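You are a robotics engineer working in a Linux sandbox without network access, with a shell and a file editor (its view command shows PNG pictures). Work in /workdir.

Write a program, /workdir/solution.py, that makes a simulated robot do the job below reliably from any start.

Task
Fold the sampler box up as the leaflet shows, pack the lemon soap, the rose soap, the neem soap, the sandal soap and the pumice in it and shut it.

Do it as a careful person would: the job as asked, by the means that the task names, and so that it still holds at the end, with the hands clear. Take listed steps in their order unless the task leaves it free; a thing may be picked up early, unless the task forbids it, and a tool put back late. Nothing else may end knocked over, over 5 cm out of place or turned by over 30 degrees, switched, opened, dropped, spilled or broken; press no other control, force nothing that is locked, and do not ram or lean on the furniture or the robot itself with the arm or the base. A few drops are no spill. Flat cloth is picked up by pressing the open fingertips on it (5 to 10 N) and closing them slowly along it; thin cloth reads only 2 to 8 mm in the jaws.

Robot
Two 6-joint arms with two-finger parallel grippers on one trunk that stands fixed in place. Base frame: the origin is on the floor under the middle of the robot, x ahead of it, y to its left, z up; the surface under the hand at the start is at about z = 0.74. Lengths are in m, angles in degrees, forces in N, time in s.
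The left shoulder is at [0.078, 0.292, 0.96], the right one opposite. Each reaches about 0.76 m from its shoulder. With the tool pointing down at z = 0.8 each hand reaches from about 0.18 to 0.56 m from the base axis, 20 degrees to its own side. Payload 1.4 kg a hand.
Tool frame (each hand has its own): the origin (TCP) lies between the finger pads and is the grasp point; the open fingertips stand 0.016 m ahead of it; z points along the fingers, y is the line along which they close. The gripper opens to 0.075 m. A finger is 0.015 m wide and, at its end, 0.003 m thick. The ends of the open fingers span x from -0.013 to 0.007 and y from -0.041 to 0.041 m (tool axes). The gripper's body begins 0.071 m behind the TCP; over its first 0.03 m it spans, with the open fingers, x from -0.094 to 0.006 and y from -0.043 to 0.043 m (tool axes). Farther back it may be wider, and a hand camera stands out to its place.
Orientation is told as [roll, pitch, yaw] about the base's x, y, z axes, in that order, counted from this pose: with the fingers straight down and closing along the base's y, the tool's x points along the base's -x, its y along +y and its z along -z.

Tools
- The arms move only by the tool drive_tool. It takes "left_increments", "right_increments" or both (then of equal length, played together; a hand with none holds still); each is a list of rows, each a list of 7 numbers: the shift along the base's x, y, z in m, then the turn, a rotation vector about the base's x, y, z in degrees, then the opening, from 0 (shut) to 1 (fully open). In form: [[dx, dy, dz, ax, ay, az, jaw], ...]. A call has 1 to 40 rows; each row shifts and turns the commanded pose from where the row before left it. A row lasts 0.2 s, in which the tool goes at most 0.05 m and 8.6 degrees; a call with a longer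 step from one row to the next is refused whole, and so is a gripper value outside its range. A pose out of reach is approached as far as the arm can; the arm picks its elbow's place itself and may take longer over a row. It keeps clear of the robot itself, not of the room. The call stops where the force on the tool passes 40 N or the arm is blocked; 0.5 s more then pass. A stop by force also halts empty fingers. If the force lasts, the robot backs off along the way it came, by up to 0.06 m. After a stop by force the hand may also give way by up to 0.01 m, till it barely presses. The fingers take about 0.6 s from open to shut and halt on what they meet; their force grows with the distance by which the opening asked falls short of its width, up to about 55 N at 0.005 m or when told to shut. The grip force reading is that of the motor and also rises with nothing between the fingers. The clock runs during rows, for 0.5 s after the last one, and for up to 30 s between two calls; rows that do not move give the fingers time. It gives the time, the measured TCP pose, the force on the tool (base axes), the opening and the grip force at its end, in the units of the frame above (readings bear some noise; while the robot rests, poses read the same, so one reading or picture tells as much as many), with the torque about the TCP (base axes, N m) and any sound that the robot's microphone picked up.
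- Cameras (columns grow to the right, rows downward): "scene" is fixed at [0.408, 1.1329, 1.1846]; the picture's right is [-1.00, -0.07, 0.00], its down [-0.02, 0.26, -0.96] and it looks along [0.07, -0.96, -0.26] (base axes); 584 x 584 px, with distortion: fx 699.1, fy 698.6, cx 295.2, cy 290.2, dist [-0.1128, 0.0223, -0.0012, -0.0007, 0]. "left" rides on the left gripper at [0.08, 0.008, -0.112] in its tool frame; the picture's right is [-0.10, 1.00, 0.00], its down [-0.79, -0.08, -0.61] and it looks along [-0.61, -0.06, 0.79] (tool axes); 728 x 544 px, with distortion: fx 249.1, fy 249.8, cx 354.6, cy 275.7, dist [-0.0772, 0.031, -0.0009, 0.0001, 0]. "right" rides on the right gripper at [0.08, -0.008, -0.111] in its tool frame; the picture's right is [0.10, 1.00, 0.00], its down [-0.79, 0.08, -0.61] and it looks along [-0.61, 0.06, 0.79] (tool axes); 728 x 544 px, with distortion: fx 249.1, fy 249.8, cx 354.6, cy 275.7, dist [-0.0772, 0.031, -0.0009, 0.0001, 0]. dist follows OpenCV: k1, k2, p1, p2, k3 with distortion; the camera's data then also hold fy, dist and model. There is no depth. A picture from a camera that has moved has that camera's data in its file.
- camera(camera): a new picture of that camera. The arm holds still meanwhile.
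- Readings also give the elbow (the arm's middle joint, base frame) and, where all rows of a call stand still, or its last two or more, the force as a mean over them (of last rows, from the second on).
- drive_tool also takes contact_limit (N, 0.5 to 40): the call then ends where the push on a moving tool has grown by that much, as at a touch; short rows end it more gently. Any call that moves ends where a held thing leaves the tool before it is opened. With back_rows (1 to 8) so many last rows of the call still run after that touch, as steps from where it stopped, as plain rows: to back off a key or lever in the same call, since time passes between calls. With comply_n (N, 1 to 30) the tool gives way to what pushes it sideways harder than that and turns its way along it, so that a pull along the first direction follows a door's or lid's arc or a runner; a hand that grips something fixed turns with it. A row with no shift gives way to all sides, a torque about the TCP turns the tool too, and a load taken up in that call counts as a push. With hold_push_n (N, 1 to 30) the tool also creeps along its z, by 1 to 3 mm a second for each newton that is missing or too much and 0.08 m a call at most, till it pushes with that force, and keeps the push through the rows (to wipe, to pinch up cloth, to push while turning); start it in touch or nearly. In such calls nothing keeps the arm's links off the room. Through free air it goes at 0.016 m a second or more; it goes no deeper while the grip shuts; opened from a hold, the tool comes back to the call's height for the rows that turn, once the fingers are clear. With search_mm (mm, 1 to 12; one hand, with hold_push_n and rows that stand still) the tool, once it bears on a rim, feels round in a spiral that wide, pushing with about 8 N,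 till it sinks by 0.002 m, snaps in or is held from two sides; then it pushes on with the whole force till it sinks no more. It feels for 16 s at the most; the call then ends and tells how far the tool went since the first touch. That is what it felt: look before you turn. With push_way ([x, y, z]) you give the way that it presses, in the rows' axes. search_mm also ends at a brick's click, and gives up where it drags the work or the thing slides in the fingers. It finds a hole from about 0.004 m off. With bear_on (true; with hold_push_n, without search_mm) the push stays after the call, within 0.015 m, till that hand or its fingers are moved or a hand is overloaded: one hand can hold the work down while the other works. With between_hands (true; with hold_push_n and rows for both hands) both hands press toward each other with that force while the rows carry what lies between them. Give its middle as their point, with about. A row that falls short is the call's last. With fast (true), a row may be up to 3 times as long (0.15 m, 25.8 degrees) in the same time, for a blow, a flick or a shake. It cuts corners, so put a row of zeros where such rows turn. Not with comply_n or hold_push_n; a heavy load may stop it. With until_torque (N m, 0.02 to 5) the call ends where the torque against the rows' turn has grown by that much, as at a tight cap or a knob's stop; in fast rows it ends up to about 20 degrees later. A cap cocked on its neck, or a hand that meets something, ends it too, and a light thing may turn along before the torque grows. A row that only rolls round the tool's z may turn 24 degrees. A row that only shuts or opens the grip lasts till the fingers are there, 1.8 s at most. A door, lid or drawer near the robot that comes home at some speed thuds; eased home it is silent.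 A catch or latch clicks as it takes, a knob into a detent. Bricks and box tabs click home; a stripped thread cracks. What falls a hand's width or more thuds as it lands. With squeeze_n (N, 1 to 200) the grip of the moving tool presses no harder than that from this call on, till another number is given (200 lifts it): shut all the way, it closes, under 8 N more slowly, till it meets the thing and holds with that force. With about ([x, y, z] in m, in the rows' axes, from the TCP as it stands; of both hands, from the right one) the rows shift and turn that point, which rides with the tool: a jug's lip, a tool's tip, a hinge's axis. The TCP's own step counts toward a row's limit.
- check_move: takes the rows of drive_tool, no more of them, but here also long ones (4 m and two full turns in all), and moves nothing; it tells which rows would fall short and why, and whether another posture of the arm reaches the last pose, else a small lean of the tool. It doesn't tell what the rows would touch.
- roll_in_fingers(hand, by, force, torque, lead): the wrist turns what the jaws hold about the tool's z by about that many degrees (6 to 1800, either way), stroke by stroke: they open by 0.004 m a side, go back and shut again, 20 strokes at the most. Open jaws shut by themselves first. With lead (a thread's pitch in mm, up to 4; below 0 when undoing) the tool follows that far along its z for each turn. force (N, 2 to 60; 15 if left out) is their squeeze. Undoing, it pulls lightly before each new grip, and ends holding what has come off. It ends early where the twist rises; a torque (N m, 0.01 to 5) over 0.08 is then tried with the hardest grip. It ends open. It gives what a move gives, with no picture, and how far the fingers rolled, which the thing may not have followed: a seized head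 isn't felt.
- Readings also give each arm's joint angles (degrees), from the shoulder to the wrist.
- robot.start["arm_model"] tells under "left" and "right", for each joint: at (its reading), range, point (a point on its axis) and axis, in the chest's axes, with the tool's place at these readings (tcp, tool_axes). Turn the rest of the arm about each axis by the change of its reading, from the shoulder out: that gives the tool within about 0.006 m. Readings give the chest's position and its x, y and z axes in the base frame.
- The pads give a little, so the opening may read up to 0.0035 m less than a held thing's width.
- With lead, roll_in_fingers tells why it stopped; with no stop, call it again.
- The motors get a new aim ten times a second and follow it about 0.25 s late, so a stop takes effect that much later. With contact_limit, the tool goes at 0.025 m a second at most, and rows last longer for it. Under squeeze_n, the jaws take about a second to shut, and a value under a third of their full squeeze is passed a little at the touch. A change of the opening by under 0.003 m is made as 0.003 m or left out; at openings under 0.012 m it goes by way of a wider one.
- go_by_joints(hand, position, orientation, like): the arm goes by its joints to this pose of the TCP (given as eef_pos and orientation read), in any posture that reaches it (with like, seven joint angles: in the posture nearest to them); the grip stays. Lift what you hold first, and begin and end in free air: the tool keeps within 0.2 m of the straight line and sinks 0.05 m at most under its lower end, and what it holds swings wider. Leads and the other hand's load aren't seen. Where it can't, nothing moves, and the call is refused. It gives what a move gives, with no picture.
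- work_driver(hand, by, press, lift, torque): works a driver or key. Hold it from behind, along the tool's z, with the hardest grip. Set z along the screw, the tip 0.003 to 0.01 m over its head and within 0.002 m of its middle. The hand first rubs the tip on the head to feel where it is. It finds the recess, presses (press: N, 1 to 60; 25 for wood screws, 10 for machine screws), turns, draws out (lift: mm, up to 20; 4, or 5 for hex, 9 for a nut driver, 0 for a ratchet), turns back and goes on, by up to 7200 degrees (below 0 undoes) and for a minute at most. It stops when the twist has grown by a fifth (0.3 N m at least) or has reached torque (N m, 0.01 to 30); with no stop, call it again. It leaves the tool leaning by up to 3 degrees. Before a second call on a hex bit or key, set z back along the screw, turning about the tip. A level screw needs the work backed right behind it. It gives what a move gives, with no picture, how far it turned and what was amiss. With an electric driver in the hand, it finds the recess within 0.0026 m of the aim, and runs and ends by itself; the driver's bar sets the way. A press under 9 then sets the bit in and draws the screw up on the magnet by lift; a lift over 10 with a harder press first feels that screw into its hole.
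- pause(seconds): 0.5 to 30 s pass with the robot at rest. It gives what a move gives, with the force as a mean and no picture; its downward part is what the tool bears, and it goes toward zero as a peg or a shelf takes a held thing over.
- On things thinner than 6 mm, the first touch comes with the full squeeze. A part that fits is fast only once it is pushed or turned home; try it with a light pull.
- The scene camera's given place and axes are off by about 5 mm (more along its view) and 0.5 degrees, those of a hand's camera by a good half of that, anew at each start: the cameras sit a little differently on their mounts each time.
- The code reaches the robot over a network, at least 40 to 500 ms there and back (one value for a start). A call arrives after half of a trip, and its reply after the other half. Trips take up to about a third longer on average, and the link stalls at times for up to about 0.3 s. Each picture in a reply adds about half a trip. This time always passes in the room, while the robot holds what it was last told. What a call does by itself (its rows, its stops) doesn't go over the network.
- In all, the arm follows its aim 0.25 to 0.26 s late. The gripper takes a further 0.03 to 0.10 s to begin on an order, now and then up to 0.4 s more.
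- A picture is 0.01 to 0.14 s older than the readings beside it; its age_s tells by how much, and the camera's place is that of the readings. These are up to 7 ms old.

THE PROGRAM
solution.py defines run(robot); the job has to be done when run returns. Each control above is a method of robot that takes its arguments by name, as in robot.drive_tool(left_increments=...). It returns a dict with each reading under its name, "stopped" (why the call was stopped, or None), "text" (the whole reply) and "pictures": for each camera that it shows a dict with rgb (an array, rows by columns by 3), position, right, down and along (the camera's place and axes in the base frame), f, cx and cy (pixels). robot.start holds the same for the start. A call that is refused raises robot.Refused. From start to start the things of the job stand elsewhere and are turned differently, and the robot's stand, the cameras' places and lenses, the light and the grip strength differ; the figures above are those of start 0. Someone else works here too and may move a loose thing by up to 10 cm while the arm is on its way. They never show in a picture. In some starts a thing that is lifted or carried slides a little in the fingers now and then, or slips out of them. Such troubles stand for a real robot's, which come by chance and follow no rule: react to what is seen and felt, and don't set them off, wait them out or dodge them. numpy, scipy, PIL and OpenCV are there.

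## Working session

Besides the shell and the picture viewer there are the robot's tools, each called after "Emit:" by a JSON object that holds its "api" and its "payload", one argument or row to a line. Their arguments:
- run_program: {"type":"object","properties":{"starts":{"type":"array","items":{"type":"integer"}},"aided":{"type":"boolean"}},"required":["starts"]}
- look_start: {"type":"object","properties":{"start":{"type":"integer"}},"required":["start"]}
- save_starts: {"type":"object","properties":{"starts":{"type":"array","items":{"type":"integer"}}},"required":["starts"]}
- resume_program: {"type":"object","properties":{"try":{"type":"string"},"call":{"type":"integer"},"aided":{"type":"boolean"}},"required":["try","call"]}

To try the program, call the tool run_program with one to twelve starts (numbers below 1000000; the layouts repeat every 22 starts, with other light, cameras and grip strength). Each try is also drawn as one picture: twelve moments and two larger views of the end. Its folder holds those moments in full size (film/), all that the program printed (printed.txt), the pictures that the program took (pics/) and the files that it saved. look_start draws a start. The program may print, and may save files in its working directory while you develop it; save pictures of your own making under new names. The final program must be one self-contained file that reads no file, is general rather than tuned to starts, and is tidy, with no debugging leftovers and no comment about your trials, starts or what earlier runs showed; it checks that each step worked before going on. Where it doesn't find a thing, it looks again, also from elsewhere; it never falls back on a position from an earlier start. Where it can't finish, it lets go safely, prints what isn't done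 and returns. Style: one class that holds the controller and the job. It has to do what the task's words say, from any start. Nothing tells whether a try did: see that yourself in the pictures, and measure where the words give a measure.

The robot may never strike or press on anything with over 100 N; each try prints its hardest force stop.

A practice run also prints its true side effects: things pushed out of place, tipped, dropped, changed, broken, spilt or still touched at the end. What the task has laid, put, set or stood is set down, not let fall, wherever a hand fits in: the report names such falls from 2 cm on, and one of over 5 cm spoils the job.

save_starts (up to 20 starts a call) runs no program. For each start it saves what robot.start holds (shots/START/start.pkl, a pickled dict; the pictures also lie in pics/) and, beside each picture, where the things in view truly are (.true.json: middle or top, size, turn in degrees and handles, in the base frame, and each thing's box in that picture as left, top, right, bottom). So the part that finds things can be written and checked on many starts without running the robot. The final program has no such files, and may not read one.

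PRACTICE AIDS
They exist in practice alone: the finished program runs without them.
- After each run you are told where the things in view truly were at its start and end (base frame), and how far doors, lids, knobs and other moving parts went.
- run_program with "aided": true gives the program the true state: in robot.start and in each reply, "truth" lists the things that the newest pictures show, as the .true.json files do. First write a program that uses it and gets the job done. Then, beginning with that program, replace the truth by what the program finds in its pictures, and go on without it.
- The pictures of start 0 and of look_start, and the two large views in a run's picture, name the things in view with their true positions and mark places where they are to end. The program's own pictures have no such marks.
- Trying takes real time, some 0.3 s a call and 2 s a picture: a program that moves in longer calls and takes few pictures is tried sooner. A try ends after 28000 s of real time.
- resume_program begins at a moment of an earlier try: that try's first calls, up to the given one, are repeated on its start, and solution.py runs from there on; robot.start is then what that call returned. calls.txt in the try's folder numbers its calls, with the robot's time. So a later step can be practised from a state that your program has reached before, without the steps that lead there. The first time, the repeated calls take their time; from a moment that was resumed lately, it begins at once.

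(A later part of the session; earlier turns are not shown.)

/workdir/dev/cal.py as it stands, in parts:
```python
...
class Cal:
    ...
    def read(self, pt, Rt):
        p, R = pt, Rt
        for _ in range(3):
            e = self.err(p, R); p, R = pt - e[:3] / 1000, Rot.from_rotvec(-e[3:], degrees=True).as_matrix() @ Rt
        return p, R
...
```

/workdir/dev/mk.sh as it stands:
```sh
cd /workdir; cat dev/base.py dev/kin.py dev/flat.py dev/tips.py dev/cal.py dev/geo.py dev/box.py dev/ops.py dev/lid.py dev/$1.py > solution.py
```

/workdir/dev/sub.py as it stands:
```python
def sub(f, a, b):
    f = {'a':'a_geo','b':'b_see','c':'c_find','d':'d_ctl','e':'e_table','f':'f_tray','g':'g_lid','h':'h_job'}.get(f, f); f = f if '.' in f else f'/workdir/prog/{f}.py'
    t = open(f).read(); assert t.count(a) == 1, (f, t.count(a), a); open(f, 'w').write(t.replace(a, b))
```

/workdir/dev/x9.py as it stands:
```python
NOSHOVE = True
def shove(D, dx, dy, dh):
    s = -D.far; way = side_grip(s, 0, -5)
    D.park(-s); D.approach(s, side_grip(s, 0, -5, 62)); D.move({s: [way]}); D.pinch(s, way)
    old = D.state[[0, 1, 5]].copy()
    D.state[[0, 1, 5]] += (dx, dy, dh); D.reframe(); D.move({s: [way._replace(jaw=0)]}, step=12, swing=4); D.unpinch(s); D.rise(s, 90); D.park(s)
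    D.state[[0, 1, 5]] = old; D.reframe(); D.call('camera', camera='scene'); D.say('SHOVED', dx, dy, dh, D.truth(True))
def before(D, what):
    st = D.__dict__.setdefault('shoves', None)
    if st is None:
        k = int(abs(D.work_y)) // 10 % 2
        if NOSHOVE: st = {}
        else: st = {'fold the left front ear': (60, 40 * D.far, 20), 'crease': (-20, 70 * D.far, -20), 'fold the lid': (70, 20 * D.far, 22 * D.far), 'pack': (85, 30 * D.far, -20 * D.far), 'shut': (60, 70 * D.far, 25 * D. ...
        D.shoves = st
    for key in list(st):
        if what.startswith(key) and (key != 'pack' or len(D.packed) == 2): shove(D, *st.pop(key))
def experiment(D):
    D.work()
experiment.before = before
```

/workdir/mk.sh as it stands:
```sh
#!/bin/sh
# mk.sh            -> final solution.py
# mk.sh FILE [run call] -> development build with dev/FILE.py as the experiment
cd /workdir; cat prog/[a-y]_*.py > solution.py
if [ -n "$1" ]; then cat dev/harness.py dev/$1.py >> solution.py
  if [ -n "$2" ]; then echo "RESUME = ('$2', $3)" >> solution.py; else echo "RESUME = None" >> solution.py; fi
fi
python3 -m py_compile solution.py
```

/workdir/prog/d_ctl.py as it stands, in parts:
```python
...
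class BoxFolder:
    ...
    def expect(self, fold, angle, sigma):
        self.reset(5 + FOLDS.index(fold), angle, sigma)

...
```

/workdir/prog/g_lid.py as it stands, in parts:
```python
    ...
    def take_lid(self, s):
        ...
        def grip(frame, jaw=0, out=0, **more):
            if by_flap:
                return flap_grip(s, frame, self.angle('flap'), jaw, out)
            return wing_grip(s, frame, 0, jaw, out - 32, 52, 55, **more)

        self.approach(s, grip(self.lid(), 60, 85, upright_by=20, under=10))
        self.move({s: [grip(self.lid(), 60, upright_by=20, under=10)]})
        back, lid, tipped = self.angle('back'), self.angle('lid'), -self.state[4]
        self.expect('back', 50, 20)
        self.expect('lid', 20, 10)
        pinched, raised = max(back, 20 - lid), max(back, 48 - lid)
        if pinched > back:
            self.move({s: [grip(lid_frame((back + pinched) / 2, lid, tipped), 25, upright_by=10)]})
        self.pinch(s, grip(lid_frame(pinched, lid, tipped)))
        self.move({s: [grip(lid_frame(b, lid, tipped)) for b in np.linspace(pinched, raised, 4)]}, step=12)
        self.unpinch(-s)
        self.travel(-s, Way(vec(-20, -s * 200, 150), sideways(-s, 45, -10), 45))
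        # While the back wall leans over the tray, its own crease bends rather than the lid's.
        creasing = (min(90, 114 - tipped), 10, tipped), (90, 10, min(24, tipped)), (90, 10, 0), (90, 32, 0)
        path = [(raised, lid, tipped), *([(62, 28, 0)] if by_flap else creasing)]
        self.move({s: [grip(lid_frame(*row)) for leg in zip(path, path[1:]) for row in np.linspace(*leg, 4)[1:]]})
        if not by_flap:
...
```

```bash
cd /workdir && python3 - <<'E'
s=open('dev/x9.py').read()
s=s.replace("NOSHOVE = True\n","").replace("""    st = D.__dict__.setdefault('shoves', None)
""","""    if D.work_y is None: return
    st = D.__dict__.setdefault('shoves', None)
""").replace("""        k = int(abs(D.work_y)) // 10 % 2
""","").replace("if NOSHOVE: st = {}","if np.linalg.norm(D.origin[:2] - (430, 0)) < 12: st = {}")
open('dev/x9.py','w').write(s)
E
sh mk.sh x9 && python3 dev/smoke.py 2>&1 | tail -3; cat dev/smoke.py | head -30
```

```text
Trouble while trying to make room: the fingers missed the pumice
Trouble while trying to make room: the fingers missed the pumice
Not done: make room; fold the left side up; fold the right side up; fold the left back ear in; fold the right back ear in; fold the left front ear in; fold the right front ear in; crease the front wall; lock the front wall; fold the lid; pack the soaps and the pumice; shut the lid; press the lid home
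"""runs solution.py against a kinematic stand-in that only has the start pictures: catches crashes, nothing else"""
import runpy, pickle, os, sys, numpy as np
from scipy.spatial.transform import Rotation as Ro
st = pickle.load(open(f'/workdir/shots/{sys.argv[1] if sys.argv[1:] else 20}/start.pkl', 'rb')); os.makedirs('/tmp/smoke', exist_ok=True); os.chdir('/tmp/smoke')
class R:
    Refused = KeyError; start = st; r = {**st, 'text': '', 'stopped': None}
    def camera(s, camera): return {**s.r, 'pictures': {camera: st['pictures'][camera]}}
    def pause(s, seconds): return s.r
    def drive_tool(s, **k):
        s.r = dict(s.r)
        for h in ('left', 'right'):
            for w in k.get(h + '_increments', []):
                assert np.linalg.norm(w[:3]) <= 0.05 and np.linalg.norm(w[3:6]) <= 8.6
                s.r[h + '_eef_pos'] = list(np.add(s.r[h + '_eef_pos'], w[:3])); s.r[h + '_gripper_width'] = max(0.003, w[6] * 0.075)
                s.r[h + '_orientation'] = list((Ro.from_rotvec(w[3:6], degrees=True) * Ro.from_euler('xyz', s.r[h + '_orientation'], degrees=True)).as_euler('xyz', degrees=True))
        return s.r
runpy.run_path('/workdir/solution.py')['run'](R())
```

Emit:
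{"api": "run_program", "payload": {
  "starts": [154,161,155],
  "aided": true
}}

```text
start 154: the program ran to its end; ended at 802 s after 416 calls; force stops 0; side effects: none; picture: runs/116_start154/film.png
truly, at the start (base frame, m): sampler box middle [0.43, -0.001, 0.741], turned -89.0 degrees; lemon soap middle [0.334, 0.196, 0.749], turned 147.0 degrees; sampler box inside top [0.432, -0.001, 0.743], turned -89.0 degrees; rose soap middle [0.461, -0.212, 0.749], turned -100.0 degrees; neem soap middle [0.627, 0.235, 0.749], turned 140.0 degrees; sandal soap middle [0.368, -0.192, 0.749], turned -151.0 degrees; pumice middle [0.493, 0.192, 0.749], turned -55.0 degrees; sampler box right front ear middle [0.34, -0.108, 0.741], turned to -0.0 degrees (shut 90.0, open 0.0); sampler box right side middle [0.431, -0.107, 0.741], turned to -0.0 degrees (shut 90.0, open 0.0); sampler box wall top middle [0.313, -0.002, 0.741], turned to -0.0 degrees (shut 90.0, open 0.0); sampler box front wall middle [0.341, -0.002, 0.741], turned to -0.0 degrees (shut 90.0, open 0.0); sampler box inner wall middle [0.285, -0.002, 0.741], turned to -0.0 degrees (shut 90.0, open 0.0); sampler box right back ear middle [0.52, -0.106, 0.741], turned to 0.0 degrees (shut 90.0, open 0.0); sampler box left front ear middle [0.339, 0.104, 0.741], turned to -0.0 degrees (shut 90.0, open 0.0); sampler box back wall middle [0.519, 0.0, 0.741], turned to -0.0 degrees (shut 90.0, open 0.0); sampler box left side middle [0.429, 0.105, 0.741], turned to -0.0 degrees (shut 90.0, open 0.0)
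truly, at the end (base frame, m): red tray middle [0.402, -0.43, 0.754], turned -90.0 degrees; sampler box left side middle [0.367, 0.076, 0.766], turned to 90.0 degrees (shut 90.0, open 0.0); sampler box right side middle [0.369, -0.087, 0.766], turned to 90.8 degrees (shut 90.0, open 0.0); sampler box left lid wing middle [0.371, 0.068, 0.773], turned to 99.5 degrees (shut 90.0, open 0.0); sampler box right lid wing middle [0.373, -0.08, 0.773], turned to 100.1 degrees (shut 90.0, open 0.0); sampler box left back ear middle [0.429, 0.049, 0.766], turned to 89.4 degrees (shut 90.0, open 0.0); sampler box wall top middle [0.306, -0.007, 0.791], turned to 80.9 degrees (shut 90.0, open 0.0); sampler box lid flap middle [0.315, -0.007, 0.77], turned to 87.1 degrees (shut 90.0, open 0.0); sampler box front wall middle [0.303, -0.007, 0.766], turned to 89.5 degrees (shut 90.0, open 0.0); sampler box inner wall middle [0.31, -0.007, 0.767], turned to 98.2 degrees (shut 90.0, open 0.0); sampler box lid middle [0.375, -0.006, 0.79], turned to 92.6 degrees (shut 90.0, open 0.0); bristle head middle [0.565, -0.375, 0.758], turned -90.0 degrees; sampler box back wall middle [0.434, -0.005, 0.766], turned to 87.5 degrees (shut 90.0, open 0.0); drip dish middle [0.575, -0.48, 0.756], turned -90.0 degrees; drain grid middle [0.635, -0.295, 0.748], turned -90.0 degrees; soap chamber middle [0.655, -0.39, 0.759], turned -90.0 degrees
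truly, parts that move: sampler box right front ear turns from 90 (shut) to 0 (open) degrees: -0 at the start, -51.3 to 151.3 on the way, 89.6 at the end; sampler box right side turns from 90 (shut) to 0 (open) degrees: -0 at the start, -0 to 152.6 on the way, 90.8 at the end; sampler box wall top turns from 90 (shut) to 0 (open) degrees: -0 at the start, -0.1 to 97.6 on the way, 80.9 at the end; sampler box front wall turns from 90 (shut) to 0 (open) degrees: -0 at the start, -0 to 90.5 on the way, 89.5 at the end; sampler box inner wall turns from 90 (shut) to 0 (open) degrees: -0 at the start, -0 to 109.5 on the way, 98.2 at the end; sampler box right back ear turns from 90 (shut) to 0 (open) degrees: 0 at the start, -51.3 to 154.2 on the way, 89.5 at the end; sampler box left front ear turns from 90 (shut) to 0 (open) degrees: -0 at the start, -60.8 to 152.2 on the way, 89.6 at the end; sampler box back wall turns from 90 (shut) to 0 (open) degrees: -0 at the start, -0.7 to 90.5 on the way, 87.5 at the end

start 161: the program ran to its end; ended at 1127 s after 559 calls; force stops 0; side effects: none; picture: runs/116_start161/film.png
truly, at the start (base frame, m): sampler box middle [0.395, -0.022, 0.741], turned -103.0 degrees; lemon soap middle [0.366, 0.201, 0.749], turned -100.0 degrees; sampler box inside top [0.397, -0.022, 0.743], turned -103.0 degrees; rose soap middle [0.594, -0.285, 0.749], turned -19.0 degrees; neem soap middle [0.275, 0.199, 0.749], turned -76.0 degrees; sandal soap middle [0.308, -0.264, 0.749], turned -115.0 degrees; pumice middle [0.59, 0.183, 0.749], turned -101.0 degrees; sampler box right front ear middle [0.283, -0.104, 0.741], turned to -0.0 degrees (shut 90.0, open 0.0); sampler box right side middle [0.371, -0.125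, 0.741], turned to -0.0 degrees (shut 90.0, open 0.0); sampler box front wall middle [0.308, -0.001, 0.741], turned to -0.0 degrees (shut 90.0, open 0.0); sampler box left front ear middle [0.332, 0.102, 0.741], turned to -0.0 degrees (shut 90.0, open 0.0); sampler box wall top middle [0.281, 0.005, 0.741], turned to -0.0 degrees (shut 90.0, open 0.0); sampler box inner wall middle [0.254, 0.012, 0.741], turned to 0.0 degrees (shut 90.0, open 0.0); sampler box right back ear middle [0.457, -0.145, 0.741], turned to 0.0 degrees (shut 90.0, open 0.0); sampler box left side middle [0.42, 0.082, 0.741], turned to -0.0 degrees (shut 90.0, open 0.0); sampler box back wall middle [0.482, -0.042, 0.741], turned to -0.0 degrees (shut 90.0, open 0.0)
truly, at the end (base frame, m): red tray middle [0.352, -0.53, 0.754], turned -90.0 degrees; sampler box right side middle [0.369, -0.144, 0.766], turned to 90.7 degrees (shut 90.0, open 0.0); sampler box left side middle [0.363, 0.019, 0.766], turned to 90.5 degrees (shut 90.0, open 0.0); sampler box right lid wing middle [0.373, -0.136, 0.774], turned to 99.8 degrees (shut 90.0, open 0.0); sampler box left lid wing middle [0.368, 0.012, 0.774], turned to 99.6 degrees (shut 90.0, open 0.0); bristle head middle [0.515, -0.475, 0.758], turned -90.0 degrees; sampler box wall top middle [0.305, -0.065, 0.791], turned to 81.2 degrees (shut 90.0, open 0.0); sampler box lid flap middle [0.313, -0.065, 0.773], turned to 88.1 degrees (shut 90.0, open 0.0); sampler box front wall middle [0.302, -0.065, 0.766], turned to 89.5 degrees (shut 90.0, open 0.0); sampler box inner wall middle [0.309, -0.065, 0.767], turned to 97.8 degrees (shut 90.0, open 0.0); sampler box lid middle [0.373, -0.062, 0.792], turned to 91.4 degrees (shut 90.0, open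 0.0); drain grid middle [0.585, -0.395, 0.748], turned -90.0 degrees; sampler box back wall middle [0.432, -0.06, 0.766], turned to 87.4 degrees (shut 90.0, open 0.0); drip dish middle [0.525, -0.58, 0.756], turned -90.0 degrees
truly, parts that move: sampler box right front ear turns from 90 (shut) to 0 (open) degrees: -0 at the start, -60.3 to 155.4 on the way, 89.6 at the end; sampler box right side turns from 90 (shut) to 0 (open) degrees: -0 at the start, -0 to 155.2 on the way, 90.7 at the end; sampler box front wall turns from 90 (shut) to 0 (open) degrees: -0 at the start, -0 to 90.2 on the way, 89.5 at the end; sampler box left front ear turns from 90 (shut) to 0 (open) degrees: -0 at the start, -55.7 to 155.5 on the way, 89.6 at the end; sampler box wall top turns from 90 (shut) to 0 (open) degrees: -0 at the start, -0.9 to 97.6 on the way, 81.2 at the end; sampler box inner wall turns from 90 (shut) to 0 (open) degrees: 0 at the start, -0.6 to 110.9 on the way, 97.8 at the end; sampler box right back ear turns from 90 (shut) to 0 (open) degrees: 0 at the start, -59.1 to 153.6 on the way, 89.5 at the end; sampler box left side turns from 90 (shut) to 0 (open) degrees: -0 at the start, -0 to 153.9 on the way, 90.5 at the end
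Trouble while trying to fold the left front ear in: the box has been moved
Trouble while trying to crease the front wall: the box has been moved
Trouble while trying to fold the lid: the box has been moved
Trouble while trying to pack the soaps and the pumice: stopped in row 5 (right hand): the held thing left the tool; the commanded pose is now the measured one
Trouble while trying to shut the lid: the box is not to be seen

start 155: the program ran to its end; ended at 1085 s after 569 calls; force stops 0; side effects: none; picture: runs/116_start155/film.png
truly, at the start (base frame, m): sampler box middle [0.415, -0.055, 0.741], turned -78.0 degrees; lemon soap middle [0.317, 0.212, 0.749], turned 87.0 degrees; sampler box inside top [0.417, -0.054, 0.743], turned -78.0 degrees; rose soap middle [0.315, -0.247, 0.749], turned 68.0 degrees; neem soap middle [0.5, 0.223, 0.749], turned -72.0 degrees; sandal soap middle [0.311, -0.318, 0.749], turned 17.0 degrees; pumice middle [0.428, 0.208, 0.749], turned -22.0 degrees; sampler box wall top middle [0.3, -0.078, 0.741], turned to -0.0 degrees (shut 90.0, open 0.0); sampler box inner wall middle [0.273, -0.084, 0.741], turned to -0.0 degrees (shut 90.0, open 0.0); sampler box front wall middle [0.328, -0.073, 0.741], turned to -0.0 degrees (shut 90.0, open 0.0); sampler box right front ear middle [0.348, -0.177, 0.741], turned to -0.0 degrees (shut 90.0, open 0.0); sampler box right side middle [0.436, -0.159, 0.741], turned to -0.0 degrees (shut 90.0, open 0.0); sampler box left front ear middle [0.305, 0.031, 0.741], turned to -0.0 degrees (shut 90.0, open 0.0); sampler box left side middle [0.394, 0.049, 0.741], turned to -0.0 degrees (shut 90.0, open 0.0); sampler box back wall middle [0.503, -0.037, 0.741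], turned to -0.0 degrees (shut 90.0, open 0.0); sampler box right back ear middle [0.523, -0.141, 0.741], turned to 0.0 degrees (shut 90.0, open 0.0)
truly, at the end (base frame, m): sampler box middle [0.367, -0.049, 0.741], turned -85.0 degrees; red tray middle [0.352, -0.48, 0.754], turned -90.0 degrees; sampler box left side middle [0.361, 0.032, 0.766], turned to 90.5 degrees (shut 90.0, open 0.0); sampler box right side middle [0.374, -0.131, 0.766], turned to 89.9 degrees (shut 90.0, open 0.0); sampler box left lid wing middle [0.366, 0.024, 0.771], turned to 100.3 degrees (shut 90.0, open 0.0); sampler box right lid wing middle [0.378, -0.123, 0.771], turned to 100.0 degrees (shut 90.0, open 0.0); sampler box right front ear middle [0.31, -0.106, 0.766], turned to 89.6 degrees (shut 90.0, open 0.0); bristle head middle [0.515, -0.425, 0.758], turned -90.0 degrees; sampler box wall top middle [0.306, -0.054, 0.791], turned to 80.4 degrees (shut 90.0, open 0.0); sampler box front wall middle [0.303, -0.055, 0.766], turned to 89.5 degrees (shut 90.0, open 0.0); sampler box inner wall middle [0.31, -0.054, 0.767], turned to 98.6 degrees (shut 90.0, open 0.0); sampler box lid flap middle [0.314, -0.054, 0.768], turned to 86.1 degrees (shut 90.0, open 0.0); sampler box lid middle [0.374, -0.049, 0.789], turned to 93.6 degrees (shut 90.0, open 0.0); drain grid middle [0.585, -0.345, 0.748], turned -90.0 degrees; drip dish middle [0.525, -0.53, 0.756], turned -90.0 degrees; sampler box back wall middle [0.433, -0.044, 0.766], turned to 87.5 degrees (shut 90.0, open 0.0)
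truly, parts that move: sampler box wall top turns from 90 (shut) to 0 (open) degrees: -0 at the start, -0 to 97.8 on the way, 80.4 at the end; sampler box inner wall turns from 90 (shut) to 0 (open) degrees: -0 at the start, -0 to 110.2 on the way, 98.6 at the end; sampler box front wall turns from 90 (shut) to 0 (open) degrees: -0 at the start, -0 to 90.5 on the way, 89.5 at the end; sampler box right front ear turns from 90 (shut) to 0 (open) degrees: -0 at the start, -57.5 to 153.6 on the way, 89.6 at the end; sampler box right side turns from 90 (shut) to 0 (open) degrees: -0 at the start, -0 to 154.3 on the way, 89.9 at the end; sampler box left front ear turns from 90 (shut) to 0 (open) degrees: -0 at the start, -50.5 to 153.4 on the way, 89.6 at the end; sampler box left side turns from 90 (shut) to 0 (open) degrees: -0 at the start, -0 to 152.4 on the way, 90.5 at the end; sampler box back wall turns from 90 (shut) to 0 (open) degrees: -0 at the start, -0.7 to 90.5 on the way, 87.5 at the end
Trouble while trying to fold the left front ear in: the box has been moved
Trouble while trying to crease the front wall: the box has been moved
Trouble while trying to fold the lid: the box has been moved
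Trouble while trying to pack the soaps and the pumice: stopped in row 7 (left hand): the held thing left the tool; the commanded pose is now the measured one
Trouble while trying to shut the lid: the box is not to be seen
```

```bash
cd /workdir; for st in 154 161 155; do echo "== $st"; grep -E "SHOVED|TIGHT|TROUBLE|LOST|fetch_tray|look_about" runs/116_start$st/log.txt | cut -c1-190; done
```

```text
== 154
#244 t488 take_lid:24<fold_lid:6 TIGHT 0 3 7 6 5 6 6 8 11 14 15 15 15 15 15 15 15 15 15 15 15 15 15 15 15 15 15
#350 t685 put:4<pack_next:23 TIGHT 15 15 15 15 15 15 15 15 15 15 10 10 14 15 15 15 15 15 15 15 15 15 7
#352 t691 put:8<pack_next:23 TIGHT 7 3
#377 t730 put:8<pack_next:23 TIGHT 9 5
== 161
#139 t312 SHOVED 60 40 20 [424,-27,17 e-59,-38,-19.3] sl91 fl-28 bl89 sr90 fr-32 br91~
#142 t317 TROUBLE RuntimeError('the box has been moved') 
#150 t332 grip_side:5<fetch_tray:13 l@2,81,24 w34.2 F0,0,1 [424,-27,17] sl91 fl-28 bl89 sr90 br91 
#152 t334 grip_side:10<fetch_tray:13 l@2,81,24 w2.1 g54 F2,-2,-0 [377,-67,0] sl90 fl-28 bl89 sr90 br91 
#153 t336 unpinch:3<fetch_tray:14 l@8,82,76 w32.1 F-1,1,0 [377,-67,0] sl90 fl-28 bl89 sr90 br91 
#155 t341 inspect:4<fetch_tray:16 l@2,32,108 w74.8 F-0,0,0 [377,-67,0] sl90 fl-28 bl89 sr90 fr-32 br91 
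#156 t341 inspect:5<fetch_tray:16 LOOK left ok 270/311 s3 0.1s [377,-67,0 e+0,+0,+0.4] sl90 fl-28 bl89 sr90 fr-32 br91
#219 t473 SHOVED -20 70 -20 [333,2,-21 e+24,-66,+20.8] sl89 fl88 bl89 sr91 fr92~ br91
#222 t478 TROUBLE RuntimeError('the box has been moved') 
#233 t498 grip_side:5<fetch_tray:13 l@2,84,23 w33.6 F-1,-1,1 [333,2,-21] sl89 fl88 bl89 sr91 fr92 br91 
#235 t501 grip_side:10<fetch_tray:13 l@4,85,24 w2.1 g55 F3,-2,2 [376,-63,-1] sl91 fl88 bl89 sr91 fr92 br91 
#236 t502 unpinch:3<fetch_tray:14 l@11,85,77 w32.1 F2,-2,0 [376,-63,-1] sl91 fl88 bl89 sr91 fr92 br91 
#238 t507 inspect:4<fetch_tray:16 l@2,31,109 w74.8 F4,-3,0 [376,-63,-1] sl91 fl88 bl89 sr91 fr92 br91 
#239 t507 inspect:5<fetch_tray:16 LOOK left ok 291/312 s1 0.3s [376,-63,-1 e+2,+1,+0.8] sl91 fl88 bl89 sr91 fr92 br91
#298 t628 SHOVED 70 20 22 [471,-44,20 e-69,-18,-20.9]
#301 t634 TROUBLE RuntimeError('the box has been moved') 
#309 t652 grip_side:5<fetch_tray:13 l@2,82,24 w34.0 F1,-1,0 [471,-44,20] 
#311 t655 grip_side:10<fetch_tray:13 l@2,83,24 w2.1 g54 F1,-2,1 [376,-65,0] 
#312 t657 unpinch:3<fetch_tray:14 l@-3,85,76 w32.1 F-1,1,-1 [375,-65,0] 
#313 t660 inspect:4<fetch_tray:16 l@3,33,110 w74.5 F-1,1,-0 [375,-65,0] 
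#314 t660 inspect:5<fetch_tray:16 LOOK left ok 280/286 s3 0.1s [375,-65,0 e+2,+1,+0.5]
#330 t688 take_lid:24<fold_lid:6 TIGHT 0 0 0 14 15 15 15 15 15 15 15 15 15 15 15 15 15 15 15 15 15 15 15 15
#427 t886 SHOVED 85 30 -20 [449,-41,-22 e-80,-26,+20.0] B38~(34) L19~(22) P57~ wl100~ wr100~
#444 t911 grip_side:5<fetch_tray:13 l@2,85,25 w34.2 F-0,1,0 [449,-41,-22] B38 wl100 
#446 t915 grip_side:10<fetch_tray:13 l@2,86,24 w2.1 g54 F3,-1,4 [375,-63,-1] B38 wl100 
#447 t917 unpinch:3<fetch_tray:14 l@-4,85,76 w32.1 F1,0,-0 [375,-63,-1] B38 wl100 
#448 t920 inspect:4<fetch_tray:16 l@4,32,110 w74.5 F-1,2,-0 [375,-63,-1] B38 L18 wl100 
#449 t920 inspect:5<fetch_tray:16 LOOK left ok 266/279 s5 0.1s [375,-63,-1 e+1,+3,+0.5] B38 L18 P57~ wl100 wr100~
#458 t936 put:8<pack_next:23 TIGHT 10 5
#471 t960 TROUBLE RuntimeError('stopped in row 5 (right hand): the held thing left the tool; the commanded pose is now the measured one') 
#489 t992 put:8<pack_next:23 TIGHT 9 6
#504 t1015 SHOVED 60 70 25 [438,3,24 e-59,-63,-24.0] B38~ L18~ P57~ wl100 wr100~
#508 t1021 approach:4<shut_lid:33 LOOK left LOST 33/294 s11 0.7s [438,3,24 e-59,-63,-24.0] B38 L18 P57 wl100 wr100
#508 t1021 TROUBLE RuntimeError('the box is not to be seen') 
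#512 t1029 inspect:5 LOOK right LOST 193/285 s72 1.7s [438,3,24 e-59,-63,-24.0] B38(35?) L18~(20?) P57~ wl100~ wr100
#513 t1034 hover:8<look_about:2 r@-22,-18,209 w75.0 F1,1,-0 [438,3,24] wl100 wr100 
#514 t1034 look_about:3<inspect:5 LOOK right ok 237/277 s20 2.6s [438,3,24 e+3,+7,+0.9] B38~(43) L18~(3) P57~ wl100 wr100
#519 t1047 grip_side:5<fetch_tray:13 l@-1,81,24 w34.7 F1,-0,0 [438,3,24] B38 wl100 
#521 t1050 grip_side:10<fetch_tray:13 l@-1,86,24 w2.1 g54 F-1,3,2 [375,-63,0] B38 wl100 
#522 t1052 unpinch:3<fetch_tray:14 l@-8,87,79 w32.1 F0,-0,-2 [375,-64,0] B38 L18 wl100 
#524 t1057 inspect:4<fetch_tray:16 l@1,31,111 w75.0 F-1,2,-0 [375,-64,0] B38 L18 wl100 
#525 t1057 inspect:5<fetch_tray:16 LOOK left ok 264/275 s11 0.1s [375,-64,0 e+2,+2,+0.3] B38 L18 P57~ wl100 wr100~
== 155
#153 t318 SHOVED 60 40 20 [430,-13,20 e-67,-45,-19.4] sl90 fl-24 bl92 sr90 fr-30 br91~
#156 t322 TROUBLE RuntimeError('the box has been moved') 
#164 t335 grip_side:5<fetch_tray:13 l@-1,82,25 w34.0 F-2,2,0 [430,-13,20] sl90 fl-24 bl92 sr90 br91 
#166 t338 grip_side:10<fetch_tray:13 l@1,81,24 w2.0 g60 F-1,1,1 [388,-52,1] sl91 fl-24 bl92 sr90 br91 
#167 t339 unpinch:3<fetch_tray:14 l@5,82,77 w32.0 F0,-0,-1 [388,-52,1] sl90 fl-24 bl92 sr90 br91 
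#168 t343 inspect:4<fetch_tray:16 l@-1,28,108 w75.0 F-1,2,1 [388,-52,1] sl90 fl-24 bl92 sr90 fr-30 br91 
#169 t343 inspect:5<fetch_tray:16 LOOK left ok 311/317 s1 0.1s [388,-52,1 e-8,-5,-0.2] sl90 fl-24 bl92 sr90 fr-30 br91
#228 t457 SHOVED -20 70 -20 [345,15,-20 e+14,-73,+19.4] sl90 fl90 bl92 sr90 fr91~ br91
#231 t463 TROUBLE RuntimeError('the box has been moved') 
#242 t480 grip_side:5<fetch_tray:13 l@1,82,25 w34.3 F-1,-1,1 [345,15,-20] sl90 fl90 bl92 sr90 fr91 br91 
#244 t483 grip_side:10<fetch_tray:13 l@1,84,25 w2.0 g60 F-3,2,0 [386,-48,1] sl91 fl90 bl92 sr90 fr91 br91 
#245 t484 unpinch:3<fetch_tray:14 l@5,86,77 w32.0 F-1,0,-1 [386,-48,1] sl91 fl90 bl92 sr90 fr91 br91 
#247 t489 inspect:4<fetch_tray:16 l@-2,31,110 w75.0 F1,-1,0 [386,-48,1] sl91 fl90 bl92 sr90 fr91 br91 
#248 t489 inspect:5<fetch_tray:16 LOOK left ok 321/323 s1 0.1s [386,-48,1 e-6,-5,-0.8] sl91 fl90 bl92 sr90 fr91 br91
#308 t604 SHOVED 70 20 22 [476,-29,21 e-74,-25,-21.9]
#311 t610 TROUBLE RuntimeError('the box has been moved') 
#320 t628 grip_side:5<fetch_tray:13 l@0,81,23 w33.5 F-2,1,0 [476,-29,21] 
#322 t631 grip_side:10<fetch_tray:13 l@2,81,24 w2.0 g60 F3,-1,2 [386,-51,1] 
#323 t632 unpinch:3<fetch_tray:14 l@6,84,77 w32.0 F-1,0,-1 [386,-51,1] 
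#324 t636 inspect:4<fetch_tray:16 l@0,31,109 w75.0 F1,-1,0 [386,-51,1] 
#325 t636 inspect:5<fetch_tray:16 LOOK left ok 294/299 s2 0.1s [386,-51,1 e-5,-5,-0.0] L0
#341 t661 take_lid:24<fold_lid:6 TIGHT 0 0 0 0 0 0 0 2 3 4 4 6 8 10 15 15 15 15 15 15 15 15 15
#438 t849 SHOVED 85 30 -20 [450,-19,-21 e-84,-36,+19.6] B42~(39) L13~ P58~ wl101~ wr100~
#456 t876 grip_side:5<fetch_tray:13 l@-3,82,21 w33.5 F0,1,1 [450,-19,-21] B42 wl101 
#458 t880 grip_side:10<fetch_tray:13 l@-4,86,20 w2.0 g60 F2,-1,2 [382,-46,0] B42 wl100 
#459 t881 unpinch:3<fetch_tray:14 l@-14,88,71 w32.0 F-1,1,0 [382,-46,0] B42 wl100 
#460 t885 inspect:4<fetch_tray:16 l@-2,33,108 w75.0 F-1,1,0 [382,-46,0] B42 wl100 
#461 t885 inspect:5<fetch_tray:16 LOOK left ok 269/277 s6 0.1s [382,-46,0 e-5,-5,-0.3] B42 L13~ P58~ wl100 wr100~
#471 t903 put:8<pack_next:23 TIGHT 9 5
#483 t925 put:4<pack_next:23 TIGHT 15 15 15 15 15 15 15 15 15 15 8
#484 t928 TROUBLE RuntimeError('stopped in row 7 (left hand): the held thing left the tool; the commanded pose is now the measured one') 
#500 t956 put:8<pack_next:23 TIGHT 9 6
#516 t984 SHOVED 60 70 25 [445,23,25 e-66,-72,-25.0] B42~(39) L13~ P58~ wl100 wr100~
#520 t990 approach:4<shut_lid:33 LOOK left LOST 21/268 s17 0.2s [445,23,25 e-66,-72,-25.0] B42(39) L13 P58 wl100 wr100
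#520 t990 TROUBLE RuntimeError('the box is not to be seen') 
#529 t1010 grip_side:5<fetch_tray:13 l@-1,81,25 w34.0 F-1,0,0 [445,23,25] B42 wl100 
#531 t1013 grip_side:10<fetch_tray:13 l@-2,83,25 w2.0 g60 F0,2,-1 [381,-50,1] B42 wl100 
#532 t1014 unpinch:3<fetch_tray:14 l@-11,84,78 w32.0 F1,-1,-1 [381,-50,1] B42 L13 wl100 
#534 t1019 inspect:4<fetch_tray:16 l@0,30,111 w75.0 F1,-0,1 [381,-50,1] B42 L13 wl100 
#535 t1019 inspect:5<fetch_tray:16 LOOK left ok 273/284 s3 0.1s [381,-50,1 e-4,-4,-0.5] B42 L13 P58~ wl100 wr100~
```

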